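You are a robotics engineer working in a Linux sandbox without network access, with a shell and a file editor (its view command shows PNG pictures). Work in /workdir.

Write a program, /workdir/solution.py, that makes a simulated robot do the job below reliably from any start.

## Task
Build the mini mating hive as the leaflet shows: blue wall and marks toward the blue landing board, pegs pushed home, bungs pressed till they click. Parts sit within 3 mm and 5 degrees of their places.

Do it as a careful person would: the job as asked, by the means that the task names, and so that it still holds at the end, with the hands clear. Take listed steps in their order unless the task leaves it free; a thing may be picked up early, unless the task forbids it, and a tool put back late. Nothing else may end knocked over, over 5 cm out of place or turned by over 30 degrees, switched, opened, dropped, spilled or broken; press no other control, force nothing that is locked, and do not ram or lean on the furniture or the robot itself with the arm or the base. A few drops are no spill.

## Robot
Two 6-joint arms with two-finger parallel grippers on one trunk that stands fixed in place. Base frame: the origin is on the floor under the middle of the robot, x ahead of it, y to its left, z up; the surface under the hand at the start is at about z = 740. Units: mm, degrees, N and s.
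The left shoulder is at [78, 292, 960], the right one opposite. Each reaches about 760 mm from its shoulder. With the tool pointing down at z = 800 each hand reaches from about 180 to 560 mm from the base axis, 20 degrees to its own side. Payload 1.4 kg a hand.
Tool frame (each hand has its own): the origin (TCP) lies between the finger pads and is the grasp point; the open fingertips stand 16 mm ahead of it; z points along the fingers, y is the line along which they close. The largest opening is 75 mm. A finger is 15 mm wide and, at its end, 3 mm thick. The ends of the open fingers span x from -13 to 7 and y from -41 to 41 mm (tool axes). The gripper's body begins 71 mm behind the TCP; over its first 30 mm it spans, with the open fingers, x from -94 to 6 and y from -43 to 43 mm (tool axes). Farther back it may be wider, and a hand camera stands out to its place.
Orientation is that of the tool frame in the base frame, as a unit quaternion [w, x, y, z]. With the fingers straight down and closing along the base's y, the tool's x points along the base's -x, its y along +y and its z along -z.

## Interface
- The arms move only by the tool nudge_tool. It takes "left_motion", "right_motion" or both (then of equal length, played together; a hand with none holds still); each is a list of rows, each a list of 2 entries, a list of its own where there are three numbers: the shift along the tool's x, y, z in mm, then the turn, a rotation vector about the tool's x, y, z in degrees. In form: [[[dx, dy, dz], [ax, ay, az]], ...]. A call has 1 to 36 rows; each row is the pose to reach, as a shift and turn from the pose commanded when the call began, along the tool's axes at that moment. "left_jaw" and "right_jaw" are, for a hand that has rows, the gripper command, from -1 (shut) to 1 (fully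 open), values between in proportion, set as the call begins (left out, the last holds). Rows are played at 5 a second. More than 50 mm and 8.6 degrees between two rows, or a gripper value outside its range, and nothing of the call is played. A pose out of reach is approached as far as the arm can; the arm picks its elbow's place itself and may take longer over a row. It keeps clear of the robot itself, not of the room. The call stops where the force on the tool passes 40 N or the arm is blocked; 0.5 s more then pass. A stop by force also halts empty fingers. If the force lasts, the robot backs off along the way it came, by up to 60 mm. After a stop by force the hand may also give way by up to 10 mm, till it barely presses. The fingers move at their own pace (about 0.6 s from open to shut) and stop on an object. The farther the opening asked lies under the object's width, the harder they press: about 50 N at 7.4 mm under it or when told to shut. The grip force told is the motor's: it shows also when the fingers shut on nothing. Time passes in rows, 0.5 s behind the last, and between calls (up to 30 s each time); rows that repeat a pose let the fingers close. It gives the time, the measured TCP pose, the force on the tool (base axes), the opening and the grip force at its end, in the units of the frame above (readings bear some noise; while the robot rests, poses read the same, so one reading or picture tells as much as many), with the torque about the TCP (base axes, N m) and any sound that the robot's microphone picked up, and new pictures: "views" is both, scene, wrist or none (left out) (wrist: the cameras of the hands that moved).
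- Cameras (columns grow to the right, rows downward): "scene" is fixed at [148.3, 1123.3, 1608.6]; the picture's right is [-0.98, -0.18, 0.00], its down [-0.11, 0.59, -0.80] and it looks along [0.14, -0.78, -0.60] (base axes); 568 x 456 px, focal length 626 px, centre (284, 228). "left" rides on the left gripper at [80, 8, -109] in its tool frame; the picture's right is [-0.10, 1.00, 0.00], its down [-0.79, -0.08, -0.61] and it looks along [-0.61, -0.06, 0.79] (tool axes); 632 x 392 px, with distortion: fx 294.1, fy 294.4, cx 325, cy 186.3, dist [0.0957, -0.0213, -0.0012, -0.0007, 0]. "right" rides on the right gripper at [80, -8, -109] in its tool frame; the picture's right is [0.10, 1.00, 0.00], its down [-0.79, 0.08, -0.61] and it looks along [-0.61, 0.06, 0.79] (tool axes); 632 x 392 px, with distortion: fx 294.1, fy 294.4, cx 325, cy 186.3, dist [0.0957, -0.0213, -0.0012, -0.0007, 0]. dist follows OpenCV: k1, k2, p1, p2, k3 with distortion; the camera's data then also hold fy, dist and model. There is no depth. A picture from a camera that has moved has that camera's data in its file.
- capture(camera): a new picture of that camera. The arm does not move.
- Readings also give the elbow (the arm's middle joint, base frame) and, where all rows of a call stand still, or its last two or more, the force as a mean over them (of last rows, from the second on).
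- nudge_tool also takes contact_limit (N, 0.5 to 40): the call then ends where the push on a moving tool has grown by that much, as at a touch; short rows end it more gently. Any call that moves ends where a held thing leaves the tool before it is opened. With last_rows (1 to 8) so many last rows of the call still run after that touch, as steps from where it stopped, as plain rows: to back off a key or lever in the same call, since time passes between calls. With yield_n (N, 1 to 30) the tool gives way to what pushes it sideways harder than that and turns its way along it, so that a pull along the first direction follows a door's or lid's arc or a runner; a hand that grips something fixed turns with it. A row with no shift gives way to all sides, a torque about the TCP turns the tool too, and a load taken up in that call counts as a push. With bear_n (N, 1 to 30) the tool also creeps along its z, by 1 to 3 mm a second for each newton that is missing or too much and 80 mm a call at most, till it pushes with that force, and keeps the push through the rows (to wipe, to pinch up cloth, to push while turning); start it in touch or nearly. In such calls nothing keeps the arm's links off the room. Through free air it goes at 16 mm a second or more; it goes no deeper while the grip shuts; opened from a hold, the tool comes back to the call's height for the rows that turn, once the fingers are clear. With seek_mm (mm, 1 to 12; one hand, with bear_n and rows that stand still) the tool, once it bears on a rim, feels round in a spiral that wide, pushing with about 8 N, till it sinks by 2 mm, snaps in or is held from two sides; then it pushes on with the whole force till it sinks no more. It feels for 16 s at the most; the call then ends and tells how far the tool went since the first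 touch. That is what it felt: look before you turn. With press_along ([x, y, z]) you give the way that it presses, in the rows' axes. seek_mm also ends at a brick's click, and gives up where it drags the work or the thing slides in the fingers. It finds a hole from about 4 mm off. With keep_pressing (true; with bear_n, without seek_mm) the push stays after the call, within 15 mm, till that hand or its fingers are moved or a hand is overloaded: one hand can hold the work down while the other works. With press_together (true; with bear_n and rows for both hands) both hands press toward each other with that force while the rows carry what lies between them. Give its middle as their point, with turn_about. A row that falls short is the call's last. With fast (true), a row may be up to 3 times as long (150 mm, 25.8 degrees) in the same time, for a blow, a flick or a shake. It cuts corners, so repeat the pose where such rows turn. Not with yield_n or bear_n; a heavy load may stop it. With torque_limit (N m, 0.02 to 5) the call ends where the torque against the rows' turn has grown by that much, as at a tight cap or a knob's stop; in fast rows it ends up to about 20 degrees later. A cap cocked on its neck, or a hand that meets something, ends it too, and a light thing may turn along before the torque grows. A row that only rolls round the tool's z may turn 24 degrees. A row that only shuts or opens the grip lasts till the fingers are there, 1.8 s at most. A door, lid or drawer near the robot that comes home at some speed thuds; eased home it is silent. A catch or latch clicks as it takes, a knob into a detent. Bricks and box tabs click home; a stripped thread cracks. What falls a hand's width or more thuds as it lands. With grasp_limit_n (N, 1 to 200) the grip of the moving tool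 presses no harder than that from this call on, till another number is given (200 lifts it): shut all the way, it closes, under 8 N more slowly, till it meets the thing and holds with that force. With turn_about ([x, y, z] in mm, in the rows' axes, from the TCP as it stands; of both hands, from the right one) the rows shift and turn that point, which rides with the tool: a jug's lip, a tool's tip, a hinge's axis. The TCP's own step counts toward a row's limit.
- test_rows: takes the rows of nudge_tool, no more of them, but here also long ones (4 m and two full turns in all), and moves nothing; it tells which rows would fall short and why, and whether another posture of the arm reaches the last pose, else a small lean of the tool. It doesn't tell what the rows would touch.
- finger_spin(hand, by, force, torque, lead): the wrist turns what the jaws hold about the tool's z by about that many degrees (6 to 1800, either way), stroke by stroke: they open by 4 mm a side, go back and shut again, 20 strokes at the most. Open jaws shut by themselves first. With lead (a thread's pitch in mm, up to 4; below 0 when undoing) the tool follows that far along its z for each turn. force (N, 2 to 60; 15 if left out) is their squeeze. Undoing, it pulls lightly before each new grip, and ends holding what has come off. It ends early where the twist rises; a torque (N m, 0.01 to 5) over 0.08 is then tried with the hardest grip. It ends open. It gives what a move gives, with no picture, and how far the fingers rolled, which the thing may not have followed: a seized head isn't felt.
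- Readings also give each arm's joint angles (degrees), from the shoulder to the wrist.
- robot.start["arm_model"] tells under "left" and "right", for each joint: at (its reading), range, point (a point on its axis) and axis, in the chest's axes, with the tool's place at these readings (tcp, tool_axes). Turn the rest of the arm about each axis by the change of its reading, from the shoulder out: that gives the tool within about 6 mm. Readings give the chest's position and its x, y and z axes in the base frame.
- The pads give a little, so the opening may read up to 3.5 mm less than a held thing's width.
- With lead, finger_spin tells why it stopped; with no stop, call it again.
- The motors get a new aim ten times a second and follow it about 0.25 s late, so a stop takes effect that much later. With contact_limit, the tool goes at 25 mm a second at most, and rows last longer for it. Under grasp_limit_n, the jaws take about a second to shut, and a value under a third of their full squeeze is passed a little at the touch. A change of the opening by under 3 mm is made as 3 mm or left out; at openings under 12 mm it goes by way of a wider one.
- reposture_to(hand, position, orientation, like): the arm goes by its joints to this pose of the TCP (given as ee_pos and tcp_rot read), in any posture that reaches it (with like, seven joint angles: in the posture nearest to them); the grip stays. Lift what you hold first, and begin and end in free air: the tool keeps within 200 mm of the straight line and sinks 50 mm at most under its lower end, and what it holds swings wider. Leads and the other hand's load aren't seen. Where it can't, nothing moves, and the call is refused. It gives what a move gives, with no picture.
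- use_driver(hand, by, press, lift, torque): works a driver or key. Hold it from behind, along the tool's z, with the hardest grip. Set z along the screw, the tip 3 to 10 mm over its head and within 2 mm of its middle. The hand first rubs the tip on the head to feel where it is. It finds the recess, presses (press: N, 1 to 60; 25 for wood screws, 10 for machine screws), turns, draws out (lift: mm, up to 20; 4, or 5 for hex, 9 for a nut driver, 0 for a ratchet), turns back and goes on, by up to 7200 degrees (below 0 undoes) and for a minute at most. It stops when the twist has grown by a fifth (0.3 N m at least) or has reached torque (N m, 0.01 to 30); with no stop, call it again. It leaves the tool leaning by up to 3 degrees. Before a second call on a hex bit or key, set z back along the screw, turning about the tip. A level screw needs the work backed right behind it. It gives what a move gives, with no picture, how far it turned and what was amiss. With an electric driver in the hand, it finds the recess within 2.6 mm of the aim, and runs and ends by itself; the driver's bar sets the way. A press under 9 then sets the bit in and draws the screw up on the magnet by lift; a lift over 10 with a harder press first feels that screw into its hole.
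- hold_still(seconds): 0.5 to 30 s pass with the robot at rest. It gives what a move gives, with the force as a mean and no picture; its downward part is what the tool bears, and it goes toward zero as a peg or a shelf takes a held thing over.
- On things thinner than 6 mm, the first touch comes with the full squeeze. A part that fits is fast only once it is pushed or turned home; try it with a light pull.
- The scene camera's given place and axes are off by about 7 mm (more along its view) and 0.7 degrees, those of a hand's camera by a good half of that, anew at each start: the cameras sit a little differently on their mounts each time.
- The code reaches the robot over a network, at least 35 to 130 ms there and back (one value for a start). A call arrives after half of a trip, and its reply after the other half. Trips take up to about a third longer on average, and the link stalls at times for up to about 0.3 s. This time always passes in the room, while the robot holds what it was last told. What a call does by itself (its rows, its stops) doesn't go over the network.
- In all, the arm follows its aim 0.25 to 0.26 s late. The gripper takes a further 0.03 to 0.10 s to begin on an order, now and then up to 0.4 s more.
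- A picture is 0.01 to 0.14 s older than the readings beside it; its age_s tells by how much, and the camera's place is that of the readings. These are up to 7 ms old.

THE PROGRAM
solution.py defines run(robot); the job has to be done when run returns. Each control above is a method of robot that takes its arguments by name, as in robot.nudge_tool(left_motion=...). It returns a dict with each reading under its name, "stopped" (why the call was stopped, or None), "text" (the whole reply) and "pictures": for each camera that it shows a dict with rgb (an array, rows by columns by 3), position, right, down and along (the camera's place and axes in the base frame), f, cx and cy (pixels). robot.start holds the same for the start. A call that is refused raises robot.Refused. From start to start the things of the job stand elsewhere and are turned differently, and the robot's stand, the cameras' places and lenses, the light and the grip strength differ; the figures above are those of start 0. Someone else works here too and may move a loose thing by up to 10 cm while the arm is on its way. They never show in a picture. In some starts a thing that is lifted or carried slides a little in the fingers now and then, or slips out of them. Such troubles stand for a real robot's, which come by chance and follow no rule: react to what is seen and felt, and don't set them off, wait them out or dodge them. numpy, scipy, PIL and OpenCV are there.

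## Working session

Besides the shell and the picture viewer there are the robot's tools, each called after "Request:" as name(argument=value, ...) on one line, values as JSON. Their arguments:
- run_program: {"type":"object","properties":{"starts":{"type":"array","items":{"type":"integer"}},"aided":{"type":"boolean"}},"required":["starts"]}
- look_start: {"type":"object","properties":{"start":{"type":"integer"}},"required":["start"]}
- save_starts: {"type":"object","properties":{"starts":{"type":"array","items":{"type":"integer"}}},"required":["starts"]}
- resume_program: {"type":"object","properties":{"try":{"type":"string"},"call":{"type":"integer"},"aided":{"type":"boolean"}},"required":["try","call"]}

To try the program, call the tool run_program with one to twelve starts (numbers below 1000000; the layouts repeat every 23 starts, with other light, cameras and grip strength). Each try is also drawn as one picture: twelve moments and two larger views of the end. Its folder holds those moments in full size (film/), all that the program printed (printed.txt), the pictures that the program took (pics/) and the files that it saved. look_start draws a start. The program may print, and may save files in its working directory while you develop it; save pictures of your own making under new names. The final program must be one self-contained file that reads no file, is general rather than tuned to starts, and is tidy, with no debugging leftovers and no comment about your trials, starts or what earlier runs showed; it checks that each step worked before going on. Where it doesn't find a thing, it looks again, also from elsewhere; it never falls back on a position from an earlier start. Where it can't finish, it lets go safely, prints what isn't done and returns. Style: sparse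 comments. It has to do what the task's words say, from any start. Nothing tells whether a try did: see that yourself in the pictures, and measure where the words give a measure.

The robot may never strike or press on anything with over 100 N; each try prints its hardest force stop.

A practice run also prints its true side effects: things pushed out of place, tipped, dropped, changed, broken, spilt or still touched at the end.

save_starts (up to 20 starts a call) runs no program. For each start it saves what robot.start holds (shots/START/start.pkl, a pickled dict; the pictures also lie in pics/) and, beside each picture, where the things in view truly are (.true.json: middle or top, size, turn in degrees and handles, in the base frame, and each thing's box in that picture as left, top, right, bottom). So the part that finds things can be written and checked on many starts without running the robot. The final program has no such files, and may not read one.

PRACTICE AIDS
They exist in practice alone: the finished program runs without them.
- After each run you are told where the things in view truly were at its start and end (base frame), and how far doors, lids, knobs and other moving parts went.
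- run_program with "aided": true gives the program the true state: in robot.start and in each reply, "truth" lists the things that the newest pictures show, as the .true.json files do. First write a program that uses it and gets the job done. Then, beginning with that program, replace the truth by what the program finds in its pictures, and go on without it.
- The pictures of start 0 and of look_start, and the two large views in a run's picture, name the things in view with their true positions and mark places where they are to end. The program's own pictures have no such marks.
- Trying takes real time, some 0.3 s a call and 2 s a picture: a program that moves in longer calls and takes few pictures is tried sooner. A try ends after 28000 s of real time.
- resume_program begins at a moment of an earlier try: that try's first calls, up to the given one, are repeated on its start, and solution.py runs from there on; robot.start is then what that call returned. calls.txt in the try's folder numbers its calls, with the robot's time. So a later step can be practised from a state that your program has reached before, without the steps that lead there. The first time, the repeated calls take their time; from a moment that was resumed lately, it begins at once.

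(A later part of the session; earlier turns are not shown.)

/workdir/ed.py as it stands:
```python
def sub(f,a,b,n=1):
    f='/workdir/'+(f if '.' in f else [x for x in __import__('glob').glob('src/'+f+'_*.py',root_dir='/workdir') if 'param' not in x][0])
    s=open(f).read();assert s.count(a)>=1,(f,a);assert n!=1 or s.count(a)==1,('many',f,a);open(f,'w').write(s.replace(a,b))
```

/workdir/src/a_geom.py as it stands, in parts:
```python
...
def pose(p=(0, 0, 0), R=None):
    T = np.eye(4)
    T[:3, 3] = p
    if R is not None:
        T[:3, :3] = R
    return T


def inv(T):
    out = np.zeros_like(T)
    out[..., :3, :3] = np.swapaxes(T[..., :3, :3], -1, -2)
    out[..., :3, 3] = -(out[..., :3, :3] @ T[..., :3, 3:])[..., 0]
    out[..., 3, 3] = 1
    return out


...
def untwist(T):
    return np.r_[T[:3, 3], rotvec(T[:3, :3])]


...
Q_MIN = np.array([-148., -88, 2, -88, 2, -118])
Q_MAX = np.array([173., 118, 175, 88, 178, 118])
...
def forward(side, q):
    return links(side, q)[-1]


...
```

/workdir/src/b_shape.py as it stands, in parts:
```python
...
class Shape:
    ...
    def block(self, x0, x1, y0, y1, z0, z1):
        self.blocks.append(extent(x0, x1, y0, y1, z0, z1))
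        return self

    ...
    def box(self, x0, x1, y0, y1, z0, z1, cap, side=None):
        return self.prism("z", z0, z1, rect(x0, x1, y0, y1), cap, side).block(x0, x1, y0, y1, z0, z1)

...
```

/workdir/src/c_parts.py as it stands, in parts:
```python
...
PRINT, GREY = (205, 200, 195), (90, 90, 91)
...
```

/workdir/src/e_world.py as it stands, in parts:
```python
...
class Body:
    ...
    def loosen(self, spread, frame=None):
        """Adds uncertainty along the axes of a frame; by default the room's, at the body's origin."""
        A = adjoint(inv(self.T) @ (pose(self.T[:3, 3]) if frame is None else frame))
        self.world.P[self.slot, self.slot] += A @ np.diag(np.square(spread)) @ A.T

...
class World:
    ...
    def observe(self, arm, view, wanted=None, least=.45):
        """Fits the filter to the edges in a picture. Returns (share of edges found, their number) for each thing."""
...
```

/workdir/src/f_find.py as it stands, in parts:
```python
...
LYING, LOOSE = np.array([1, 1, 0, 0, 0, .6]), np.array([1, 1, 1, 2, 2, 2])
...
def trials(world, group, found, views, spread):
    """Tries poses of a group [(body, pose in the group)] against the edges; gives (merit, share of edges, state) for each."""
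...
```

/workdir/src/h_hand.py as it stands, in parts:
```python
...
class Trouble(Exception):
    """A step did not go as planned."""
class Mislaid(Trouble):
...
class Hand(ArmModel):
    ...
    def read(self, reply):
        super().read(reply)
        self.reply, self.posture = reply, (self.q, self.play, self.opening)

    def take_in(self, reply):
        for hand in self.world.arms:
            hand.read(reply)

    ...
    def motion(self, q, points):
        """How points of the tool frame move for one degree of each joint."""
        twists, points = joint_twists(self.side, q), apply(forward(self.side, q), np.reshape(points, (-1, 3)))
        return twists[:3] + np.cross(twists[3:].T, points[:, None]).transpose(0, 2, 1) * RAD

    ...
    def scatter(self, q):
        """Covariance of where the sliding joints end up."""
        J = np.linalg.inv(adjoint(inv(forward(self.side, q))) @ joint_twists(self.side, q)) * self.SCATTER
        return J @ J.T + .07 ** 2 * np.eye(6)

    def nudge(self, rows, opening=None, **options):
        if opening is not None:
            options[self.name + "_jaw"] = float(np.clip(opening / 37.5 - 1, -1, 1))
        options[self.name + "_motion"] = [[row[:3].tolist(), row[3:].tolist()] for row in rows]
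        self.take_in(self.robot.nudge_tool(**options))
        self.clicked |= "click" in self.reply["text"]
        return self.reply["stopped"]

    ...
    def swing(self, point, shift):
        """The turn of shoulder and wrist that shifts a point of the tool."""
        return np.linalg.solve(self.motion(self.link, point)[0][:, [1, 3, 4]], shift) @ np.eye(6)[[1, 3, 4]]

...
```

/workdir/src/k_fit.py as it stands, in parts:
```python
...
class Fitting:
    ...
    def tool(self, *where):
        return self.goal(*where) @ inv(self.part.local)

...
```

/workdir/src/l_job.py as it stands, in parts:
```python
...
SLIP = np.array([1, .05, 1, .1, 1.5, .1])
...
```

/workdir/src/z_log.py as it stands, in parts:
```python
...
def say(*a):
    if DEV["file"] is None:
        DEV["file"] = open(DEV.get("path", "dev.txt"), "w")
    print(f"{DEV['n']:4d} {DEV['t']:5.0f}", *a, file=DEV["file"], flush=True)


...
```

```bash
cd /workdir && python3 jl.py 022_start0 589 597 | cut -c1-200; python3 jl.py 022_start0 770 779 | cut -c1-200; cat jl.py | head -30
```

```text
589 1 1 q [  12.   -8.  116.   50.   45. -102.] cmd-q [-3.8 -2.6 -0.2  2.1 -1.8 -1.4] moved [0. 0. 0. 0. 0. 0.] last [0. 0.]
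589 -1 1 q [ 50.  34.  76.  57. 100.  51.] cmd-q [ 0.3 -1.6 -1.6  0.9  0.5  0.9] moved [0.1 0.  0.  0.  0.  0. ] last [0. 0.]
590 -1 26 q [-59.  17.  76.  82.  90.  -3.] cmd-q [-0.4 -1.7  1.2  0.5 -0.6 -0.6] moved [-109.2  -16.1    0.1   25.6  -10.3  -53.6] last [0. 0.]
591 1 22 q [ 46.  10. 115.  58.  90.  36.] cmd-q [-2.1 -1.7 -0.5  2.3  0.6  1.4] moved [ 34.2  17.8  -1.3   8.2  45.2 138.1] last [0. 0.]
592 1 1 q [ 46.  10. 115.  58.  90.  36.] cmd-q [-2.2 -1.7 -0.4  2.3  0.6  1.4] moved [ 0.1  0.  -0.1  0.   0.   0. ] last [0. 0.]
593 1 7 q [ 46.  10. 119.  52.  90.  36.] cmd-q [-3.1 -1.9  1.5  0.7 -1.   1.5] moved [-0.3  0.5  3.7 -6.3 -0.3  0.2] last [0. 0.]
594 1 1 q [ 46.  10. 119.  52.  90.  36.] cmd-q [-3.1 -1.9  1.5  0.7 -1.   1.5] moved [0. 0. 0. 0. 0. 0.] last [0. 0.]
595 1 8 q [ 46.  13. 119.  51.  90.  37.] cmd-q [-3.5  1.1  4.7 -4.7  0.6  1.5] moved [ 0.2  2.2  0.2 -1.2  0.6  0.2] last [0. 0.]
596 1 7 q [ 46.  12. 119.  52.  90.  37.] cmd-q [-3.3 -3.9  1.4  2.5 -1.1  1.4] moved [-0.2 -0.2 -0.1  1.  -0.4  0.1] last [0. 0.]
597 1 1 q [ 46.  12. 119.  52.  90.  37.] cmd-q [-3.3 -3.9  1.4  2.5 -1.1  1.4] moved [0. 0. 0. 0. 0. 0.] last [0. 0.]
770 1 1 q [ -4.  -2. 112.  74.  91. -36.] cmd-q [-5.2 -2.9  0.6  2.5  0.2 -2.4] moved [0. 0. 0. 0. 0. 0.] last [0. 0.]
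771 1 11 q [-16.  36.  63.  85.  90. -78.] cmd-q [-4.8 -0.6 -0.   1.5 -1.3 -2. ] moved [-12.   38.2 -49.7  11.4  -0.4 -42. ] last [0. 0.]
772 1 1 q [-16.  36.  62.  85.  90. -78.] cmd-q [-4.8 -0.6  0.1  1.5 -1.3 -2. ] moved [ 0.   0.  -0.1  0.   0.   0. ] last [0. 0.]
773 1 8 q [ -14.   40.   56.   87.   90. -106.] cmd-q [-4.8  0.2 -1.2  2.4 -1.1 -1.9] moved [  1.5   3.8  -6.1   2.   -0.2 -28.6] last [0. 0.]
774 1 1 q [ -14.   40.   56.   87.   90. -106.] cmd-q [-4.8  0.2 -1.2  2.3 -1.1 -1.9] moved [0.  0.  0.  0.1 0.  0. ] last [0. 0.]
775 1 10 q [  2.  40.  55.  87.  90. -61.] cmd-q [-3.5 -2.7 -1.   2.4 -0.9  0.3] moved [16.1  0.1 -1.3  0.1 -0.5 45.2] last [0. 0.]
776 1 1 q [  2.  40.  55.  87.  90. -61.] cmd-q [-3.6 -2.6 -1.   2.4 -0.9  0.2] moved [ 0.1 -0.1  0.   0.   0.   0.1] last [0. 0.]
777 1 11 q [ 10.  43.  53.  87.  89. -80.] cmd-q [  3.7   0.6  -3.7   2.1  -0.9 -27.7] moved [  8.2   2.9  -1.8   0.3  -0.3 -18.8] last [0. 0.]
778 1 1 q [ 10.  43.  53.  87.  89. -80.] cmd-q [  3.6   0.6  -3.7   2.1  -0.9 -27.2] moved [ 0.1  0.   0.   0.   0.  -0.5] last [0. 0.]
779 -1 20 q [ 14.   9. 136.  21.  61. -67.] cmd-q [ 0.4 -1.2  0.8 -0.7 -0.9 -0.8] moved [ 72.2  -8.5  59.7 -61.6 -29.4 -64.2] last [0. 0.]
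exec(open('dev2.py').read())
def calls(run):
    """(n, side, command rows in joint space, q before, q after, reply)"""
    L=log2(run);q={};C={};out=[]
    for o in L:
        if 'left_ee_pos' not in o or 'left_joint angles' not in o:continue
        for name,side in(('left',1),('right',-1)):
            qq=np.delete(o[name+'_joint angles'],2);r=o['kw'].get(name+'_motion')
            if o['call']=='start':C[name]=forward(side,qq);C[name]=pose(o[name+'_ee_pos'],quaternion_matrix(o[name+'_tcp_rot']))
            if o['call']=='reposture_to' and o['kw']['hand']==name:C[name]=pose(o['kw']['position'],quaternion_matrix(o['kw']['orientation']))
            if r and o['call']=='nudge_tool':
                Ts=np.array([C[name]]+[C[name]@twist(np.r_[a,b]) for a,b in r]);C[name]=Ts[-1];out.append((o['n'],side,inverse(side,Ts),q[name],qq,o))
            q[name]=qq
    return out
if __name__=='__main__':
    for n,side,c,q0,q1,o in calls(sys.argv[1]):
        if int(sys.argv[2])<=n<=int(sys.argv[3]):print(n,side,len(c)-1,'q',q1.round(0),'cmd-q',(c[-1]-q1).round(1),'moved',(q1-q0).round(1),'last',(c[-2]-c[-1]).round(1)[:2])
```

```bash
cd /workdir && grep -a '!!' runs/022_start2/dev.txt | cut -c1-220 | head -3; python3 jl.py 022_start2 178 192 | cut -c1-150; cat runs/022*/dev.txt | grep -a ' width ' | awk '{print $5, $4}' | sort -n | awk '{a[$1]=a[$1]" "$2} END{for(k in a)print k": "a[k]}' | sort -n | cut -c1-150
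```

```text
  74   190    !! None ['left hand out of reach, approached as far as the arm can: row 24 (row 24: joint 4 at its end (1 is at the shoulder); short by 10.0 mm and 1.0 degrees)']
178 -1 1 q [-14.  16. 145. -16.  83. -99.] cmd-q [-0.4 -1.3  0.8  0.6 -0.9 -0.5] moved [0.  0.  0.  0.1 0.  0. ] last [0. 0.]
179 1 14 q [ 16.  16. 127.  39.  91.  19.] cmd-q [-0.7 -2.2  0.7  0.7 -1.1  1.3] moved [ 68.7  -2.7  53.2 -48.5  -1.4  19.2] last [0. 0.]
180 1 1 q [ 16.  16. 127.  39.  91.  19.] cmd-q [-0.7 -2.2  0.7  0.8 -1.1  1.3] moved [ 0.   0.   0.  -0.1  0.   0. ] last [0. 0.]
181 1 7 q [ 16.  22. 128.  32.  91.  19.] cmd-q [-1.5 -0.9  1.2  0.7 -1.   1.1] moved [-0.4  5.7  1.6 -6.3  0.   0.1] last [0. 0.]
182 1 1 q [ 16.  22. 128.  32.  91.  19.] cmd-q [-1.5 -0.9  1.1  0.8 -1.   1.1] moved [ 0.   0.   0.1 -0.1  0.   0. ] last [0. 0.]
183 1 7 q [ 15.  27. 129.  28.  90.  19.] cmd-q [-1.2 -0.6  2.1 -1.1 -0.7  1.1] moved [-0.5  4.7  0.6 -4.6 -0.3  0.1] last [0. 0.]
184 1 5 q [ 15.  26. 130.  27.  90.  19.] cmd-q [-1.1 -2.6  1.7 -0.6  0.   1.2] moved [-0.1 -0.4  0.4 -0.5  0.1  0. ] last [0. 0.]
185 1 5 q [ 15.  26. 130.  27.  90.  19.] cmd-q [-1.2 -2.7  1.7  1.   0.   1.3] moved [ 0.   0.   0.   0.1  0.  -0.1] last [0. 0.]
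186 1 8 q [ 15.  22. 128.  32.  91.  19.] cmd-q [-1.3 -2.9 -0.4  2.3  0.2  1.2] moved [ 0.  -5.  -1.6  5.3  0.8  0.1] last [0. 0.]
187 1 1 q [ 15.  22. 128.  32.  91.  19.] cmd-q [-1.3 -2.9 -0.4  2.3  0.2  1.2] moved [0. 0. 0. 0. 0. 0.] last [0. 0.]
188 1 7 q [ 15.  26. 129.  27.  91.  19.] cmd-q [-1.2 -0.1  1.8 -0.3 -1.3  1.2] moved [ 0.   5.   1.5 -5.7 -0.3  0.1] last [0. 0.]
189 1 5 q [ 15.  26. 130.  27.  91.  19.] cmd-q [-1.3 -2.5  1.2  1.6 -1.2  1.2] moved [ 0.  -0.3  0.6  0.  -0.2  0. ] last [0. 0.]
190 1 5 q [ 15.  26. 130.  27.  91.  19.] cmd-q [-1.3 -2.5  1.2  1.5 -1.2  1.2] moved [ 0.   0.   0.   0.1 -0.1  0.1] last [0. 0.]
191 1 8 q [ 15.  21. 128.  33.  91.  19.] cmd-q [-1.3 -2.8 -0.3  2.2 -1.2  1.2] moved [-0.1 -4.9 -2.2  5.9  0.   0. ] last [0. 0.]
192 1 1 q [ 15.  21. 128.  33.  91.  19.] cmd-q [-1.3 -2.8 -0.3  2.2 -1.2  1.2] moved [0. 0. 0. 0. 0. 0.] last [0. 0.]
2.0:  
2.6000000000000014:  1.9 1.9 4.2
2.7:  
3.0:  2.2 2.2
3.5:  
4.0:  2.7 2.8 3.1
4.3:  
4.5:  
4.8:  
5.0:   4.1 4.1 4.1 4.1 4.1 4.1 4.1 4.2 4.2 4.3 4.3 4.3 4.3 4.3 4.3 4.3 4.4 5.7 5.9 6.0 6.1
5.5:  4.2
7.6:  6.8 6.9 6.9 7.0 7.0 7.0 7.2 7.2
14.0:  12.8 13.1
14.9:  
15.0:  15.5
15.1:  
15.5:  15.7 16.6
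17.0:  
18.0:  16.8 16.8 16.8 17.0 17.0 17.0 17.0 17.0 17.0 17.1 17.1 18.0 18.0 18.0 19.0
20.0:  18.8 18.9 19.0 19.0
28.0:  26.9 27.1
33.0:  29.7 31.1 31.4 31.8 32.0 32.1 32.2 32.4 32.4 32.4
40.0:  2.3 38.9 38.9 39.0
```

```bash
cd /workdir && mkdir -p old/src_ctx8 && cp src/*.py old/src_ctx8/ && cat > /tmp/e1.py <<'EOF'
from ed import sub
# ---- hand
sub('h','''        self.robot, self.load, self.width, self.adrift, self.dropped, self.clicked = robot, None, 0., False, False, False
''','''        self.robot, self.load, self.width, self.adrift, self.clicked = robot, None, 0., False, False
''')
sub('h','''        for hand in self.world.arms:
            hand.read(reply)

''','''        self.clicked |= "snap" in reply["text"] or "click" in reply["text"]
        for hand in self.world.arms:
            hand.read(reply)
            if reply["stopped"] or f"{hand.name} hand out of reach" in reply["text"]:
                hand.command, hand.adrift = hand.q, True

    @property
    def empty(self):
        return self.opening < 1.1

''')
sub('h','''        self.take_in(self.robot.nudge_tool(**options))
        self.clicked |= "click" in self.reply["text"]
        return self.reply["stopped"]

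    def send(self, commands, opening=None):
        commands = np.clip(commands, Q_MIN - 1.5, Q_MAX + 1.5)
        if not np.isfinite(commands).all():
            raise Trouble("a pose is out of reach")
        for first in range(0, len(commands), 36):
            part, before = commands[first:first + 36], self.command
            self.command = part[-1]
            try:
                stopped = self.nudge([untwist(inv(forward(self.side, before)) @ T) for T in forward(self.side, part)], None if first else opening, fast=True)
            except self.robot.Refused as reason:
                self.command = before
                raise Trouble(f"the {self.name} arm refused a move: {reason}")
            if stopped:
                self.dropped = "thing" in stopped
                self.lose_track()
                raise Trouble(f"the {self.name} arm stopped: {stopped}")

    def lose_track(self):
        self.command, self.adrift = self.q, True

    def regain_track(self):
        """Makes the command known again; only in free air."""
        if self.adrift:
            self.command, self.adrift, name = self.q, False, self.name
            self.take_in(self.robot.reposture_to(hand=name, position=list(self.reply[name + "_ee_pos"]),
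                                                 orientation=list(self.reply[name + "_tcp_rot"]), like=list(self.reply[name + "_joint angles"])))
''','''        self.take_in(self.robot.nudge_tool(**options))

    def send(self, commands, opening=None):
        commands = np.clip(commands, Q_MIN - .4, Q_MAX + .4)
        if not np.isfinite(commands).all():
            raise Trouble("a pose is out of reach")
        for first in range(0, len(commands), 36):
            self.regain_track()
            batch, before = commands[first:first + 36], self.command
            self.command = batch[-1]
            try:
                self.nudge([untwist(inv(forward(self.side, before)) @ T) for T in forward(self.side, batch)], None if first else opening, fast=True)
            except self.robot.Refused as reason:
                self.command, self.adrift = before, True
                raise Trouble(f"the {self.name} arm refused a move: {reason}")
            if self.reply["stopped"]:
                raise Trouble(f"the {self.name} arm {self.reply['stopped']}")
            if self.load and self.empty:
                raise Mislaid(self.load)

    def regain_track(self):
        """Rows count from the command, which a stop changes. This sets it to the present pose."""
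        if self.adrift:
            position, orientation, angles = (list(self.reply[f"{self.name}_{key}"]) for key in ("ee_pos", "tcp_rot", "joint angles"))
            with contextlib.suppress(self.robot.Refused):
                reply = self.robot.reposture_to(hand=self.name, position=position, orientation=orientation, like=angles)
                self.command, self.adrift = self.q, False
                self.take_in(reply)
''')
sub('a','import collections\n','import collections\nimport contextlib\n')
sub('h','''            self.doubt += np.diag(np.r_[[.015] * 12, 0] ** 2)
            precision = np.linalg.inv(H @ self.doubt @ H.T + self.scatter(path[-1])[np.ix_(slid, slid)])
            gain = self.doubt @ H.T @ precision / max(1, miss @ precision @ miss / 10)
            self.learnt, self.doubt = self.learnt + gain @ miss, self.doubt - gain @ H @ self.doubt
''','''            self.doubt += np.diag(np.r_[[.008] * 12, 0] ** 2)
            precision = np.linalg.inv(H @ self.doubt @ H.T + self.scatter(path[-1])[np.ix_(slid, slid)])
            surprise = miss @ precision @ miss
            gain = self.doubt @ H.T @ precision / max(1, surprise / 10) * (surprise < 40)
            self.learnt, self.doubt = self.learnt + gain @ miss, self.doubt - gain @ H @ self.doubt
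            self.adrift |= bool(surprise > 60)
            if surprise > 40: say("   surprise", round(surprise), miss.round(1), slid * 1)  #dev
''')
sub('h','''    def swing(self, point, shift):
        """The turn of shoulder and wrist that shifts a point of the tool."""
        return np.linalg.solve(self.motion(self.link, point)[0][:, [1, 3, 4]], shift) @ np.eye(6)[[1, 3, 4]]

    def rises(self, point, way):
        """1 if swinging the wrist along this way lifts a point of the tool, -1 if it lowers it."""
        return 1 if self.swing(point, way)[1] > 0 else -1
''','''    def swing(self, q, point, shift):
        """The turn of shoulder and wrist that shifts a point of the tool."""
        return np.linalg.solve(self.motion(q, point)[0][:, [1, 3, 4]], shift) @ np.eye(6)[[1, 3, 4]]

    def rises(self, q, point, way):
        """1 if swinging the wrist along this way lifts a point of the tool, -1 if it lowers it."""
        return 1 if self.swing(q, point, way)[1] > 0 else -1
''')
sub('h','q, step = self.link, self.swing(point, shift)','q, step = self.link, self.swing(self.link, point, shift)')
sub('c','shape.box(-160, 163, -440, 440, 790, 857, GREY)','shape.box(-160, 163, -440, 440, 790, 857, GREY).block(-160, 165, -440, 440, 857, 869)')
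# ---- world
sub('e','''class Body:
''','''LYING, LOOSE, SLIP = np.array([1, 1, 0, 0, 0, .6]), np.array([1, 1, 1, 2, 2, 2]), np.array([1, .05, 1, .1, 1.5, .1])
LIKELY = .45


class Body:
''')
sub('e','''        self.parent, self.local, self.known = None, np.eye(4), False
''','''        self.parent, self.local, self.known, self.least = None, np.eye(4), False, LIKELY
''')
sub('e','''    def attach(self, parent):''','''    def shake(self, amount):
        """Allows for its having been moved: in the fingers, over the table or anyhow."""
        if isinstance(self.parent, ArmModel):
            self.loosen(SLIP * amount, self.parent.T)
        else:
            self.loosen((LOOSE if self.loose else LYING) * amount)

    def attach(self, parent):''')
sub('e','''    def observe(self, arm, view, wanted=None, least=.45):''','''    def observe(self, arm, view, wanted, least=None):''')
sub('e','''        wanted = [t for t in things if (t in self.bodies if wanted is None else t in wanted)]
        result, used = {}, list(wanted)
''','''        result, used = {}, [t for t in things if t in wanted]
''')
sub('e','if scores[t][0] < least and','if scores[t][0] < (least or t.least) and')
sub('e','return self.observe(arm, view, [arm])[arm][0]','self.observe(arm, view, [arm], LIKELY)')
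sub('f','''LYING, LOOSE = np.array([1, 1, 0, 0, 0, .6]), np.array([1, 1, 1, 2, 2, 2])
''','')
sub('f','''def locate(world, body, views, low, high, usual=None, contents=(), likely=()):
    """Finds a part: at the likely poses, else resting in the usual way, else in any pose. Gives the share of its edges found."""''',
'''def locate(world, body, views, low, high, rests=(), contents=(), likely=()):
    """Finds a part: at the likely poses, else resting in one of these ways, else in any pose. Gives the share of its edges found."""''')
sub('f','results = trials(world, group, [(1, T) for T in likely], views, LOOSE * 1.2)','results = trials(world, group, [(1, T) for T in likely], views, LOOSE * 1.2 if body.loose else LYING * 3)')
sub('f','for rest in ([] if usual is None else [usual]) * 2 + [None] * 3 * body.loose:','for rest in list(rests) * (1 + (len(rests) == 1)) + [None] * 3 * body.loose:')
sub('z','''and not l.startswith(("t: ",''','''and not l.startswith(("t: ", "stops so far",''')
EOF
python3 /tmp/e1.py; grep -n "observe(" *.py src/*.py | grep -v "^solution" | cut -c1-150; cat dev3.py | head -30
```

```text
det.py:13:                s=W.observe(v.arm,v)[F][0]
det.py:17:    for i in (2,3,4,13,11,5,14):W.recall(V[i]);W.observe(V[i].arm,V[i])
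det.py:25:        for v in V:W.recall(v);W.observe(v.arm,v,[b for b in W.bodies if b.name not in('leaflet','room')])
dev2.py:69:            v=View(pic);c0=A[h].camera();t=time.time();r=W.observe(A[h],v);v.C=A[h].camera();v.arm=A[h];v.own=[(A[h].shape,inv(A[h].mount()
dev3.py:32:    for v in [V[2],V[3],V[4],V[11],V[12],V[13]]:recall(W,v);W.observe(v.arm,v)
dev3.py:34:    for v in V:recall(W,v);v.res=W.observe(v.arm,v)
dev3.py:35:    for v in V:recall(W,v);v.res=W.observe(v.arm,v);v.C=v.arm.camera();v.own=[(v.arm.shape,inv(v.arm.mount()))]
f3.py:12:    if o['n']<=4:W.observe(A,v);continue
f3.py:14:    res=W.observe(A,v);res=W.observe(A,v) if 0 else res
src/e_world.py:183:    def observe(self, arm, view, wanted, least=None):
src/e_world.py:247:        self.observe(arm, view, [arm], LIKELY)
src/f_find.py:236:        scores += world.observe(view.arm, view, bodies, .3).values()
src/i_site.py:78:            for body, (share, count) in self.world.observe(view.arm, view, self.fitted).items():
src/i_site.py:144:            if world.observe(view.arm, view, [floor]).get(floor, [0])[0] > .7:
exec(open('dev2.py').read())
def survey(st):
    """world with fingers found + list of views (arm, postures)"""
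    run=f'0{11+(st>11)}_start{st}';L=log2(run);W=World();W.arms+=[ArmModel(W,'left'),ArmModel(W,'right')];V=[]
    for o in L[:-1]:
        for a in W.arms:
            r=o['kw'].get(a.name+'_motion')
            if r:a.command=inverse(a.side,forward(a.side,a.command)@twist(np.r_[r[-1][0],r[-1][1]]))
            a.read(o)
        for a in W.arms:
            if a.name in o['pictures']:
                v=View(pic(run,o,a.name));v.arm=a;v.postures=[(b.q,b.play,b.opening) for b in W.arms]
                if o['n']==0:W.find_fingers(a,v)
                V.append(v)
    return W,V
def recall(W,v):
    for a,p in zip(W.arms,v.postures):a.assume(*p)
def truth_bodies(W,st):
    t=truth(st);fl=[.4,.4,.01,.01,.01,.4];B={}
    B['floor']=Body(W,'floor',floor_shape(),flat(t['hive floor'][0])@pose([12.5,0,0]),fl)
    def more():
        for n,k,f in (('screen','floor screen',screen_shape),('cover','inner cover',cover_shape),('cup','feeder cup',cup_shape),('ladder','feeder ladder',ladder_shape)):B[n]=Body(W,n,f(),flat(t[k][0]),fl)
        f2=[.5,.5,.2,.5,.2,.5]
        for i,x in enumerate(t['long side wall']):B[f'long{i}']=Body(W,f'long{i}',long_wall_shape(),flat(x,750),f2)
        for i,x in enumerate(t['mini frame']):B[f'frame{i}']=Body(W,f'frame{i}',frame_shape(),flat(x,750),f2)
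        B['blue']=Body(W,'blue',end_wall_shape(),flat(t['entrance wall'][0],750)@pose([0,3.5,0]),f2)
        B['green']=Body(W,'green',end_wall_shape(GREEN),flat(t['vent wall'][0],750)@pose([0,3.5,0]),f2)
        B['orange']=Body(W,'orange',partition_shape(),flat(t['feeder partition'][0],750),f2)
    return B,more
def calibrated(st):
```

```bash
cd /workdir && free -m | head -2; ls -l --time-style=full-iso runs/022_start6/cp*.pk | awk '{print $9,$7}' | sed 's/.*cp//' | sort -n | tr '\n' ' ' | cut -c1-900; ls -l --time-style=full-iso runs/022_start6/pics | awk '{print $9,$7}' | sed -n '2p;100p;200p;400p;800p;1200p'
```

```text
               total        used        free      shared  buff/cache   available
Mem:            3984         315        3731          13         122        3668
42.pk 14:10:03.791774007 57.pk 14:11:33.260072230 120.pk 14:15:52.643788721 445.pk 14:35:57.581369263 481.pk 14:37:42.258465424 514.pk 14:39:26.620734990 552.pk 14:42:29.209836077 605.pk 14:46:01.426797307 643.pk 14:48:11.898579997 772.pk 14:56:52.908915423 803.pk 14:58:47.741639527 835.pk 15:00:49.488185097 864.pk 15:02:46.180020842 895.pk 15:04:41.152569706 1102.pk 15:21:19.068534331 1209.pk 15:27:37.154618459 1443.pk 15:40:10.995485978 1540.pk 15:46:46.406560988 1684.pk 15:59:50.111220136 1773.pk 16:05:40.285411280 
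000_left.json 00:00:00.000000000
1079_left.json 00:00:00.000000000
1215_right.json 00:00:00.000000000
1497_left.json 00:00:00.000000000
2008_right.json 00:00:00.000000000
663_right.json 00:00:00.000000000
```

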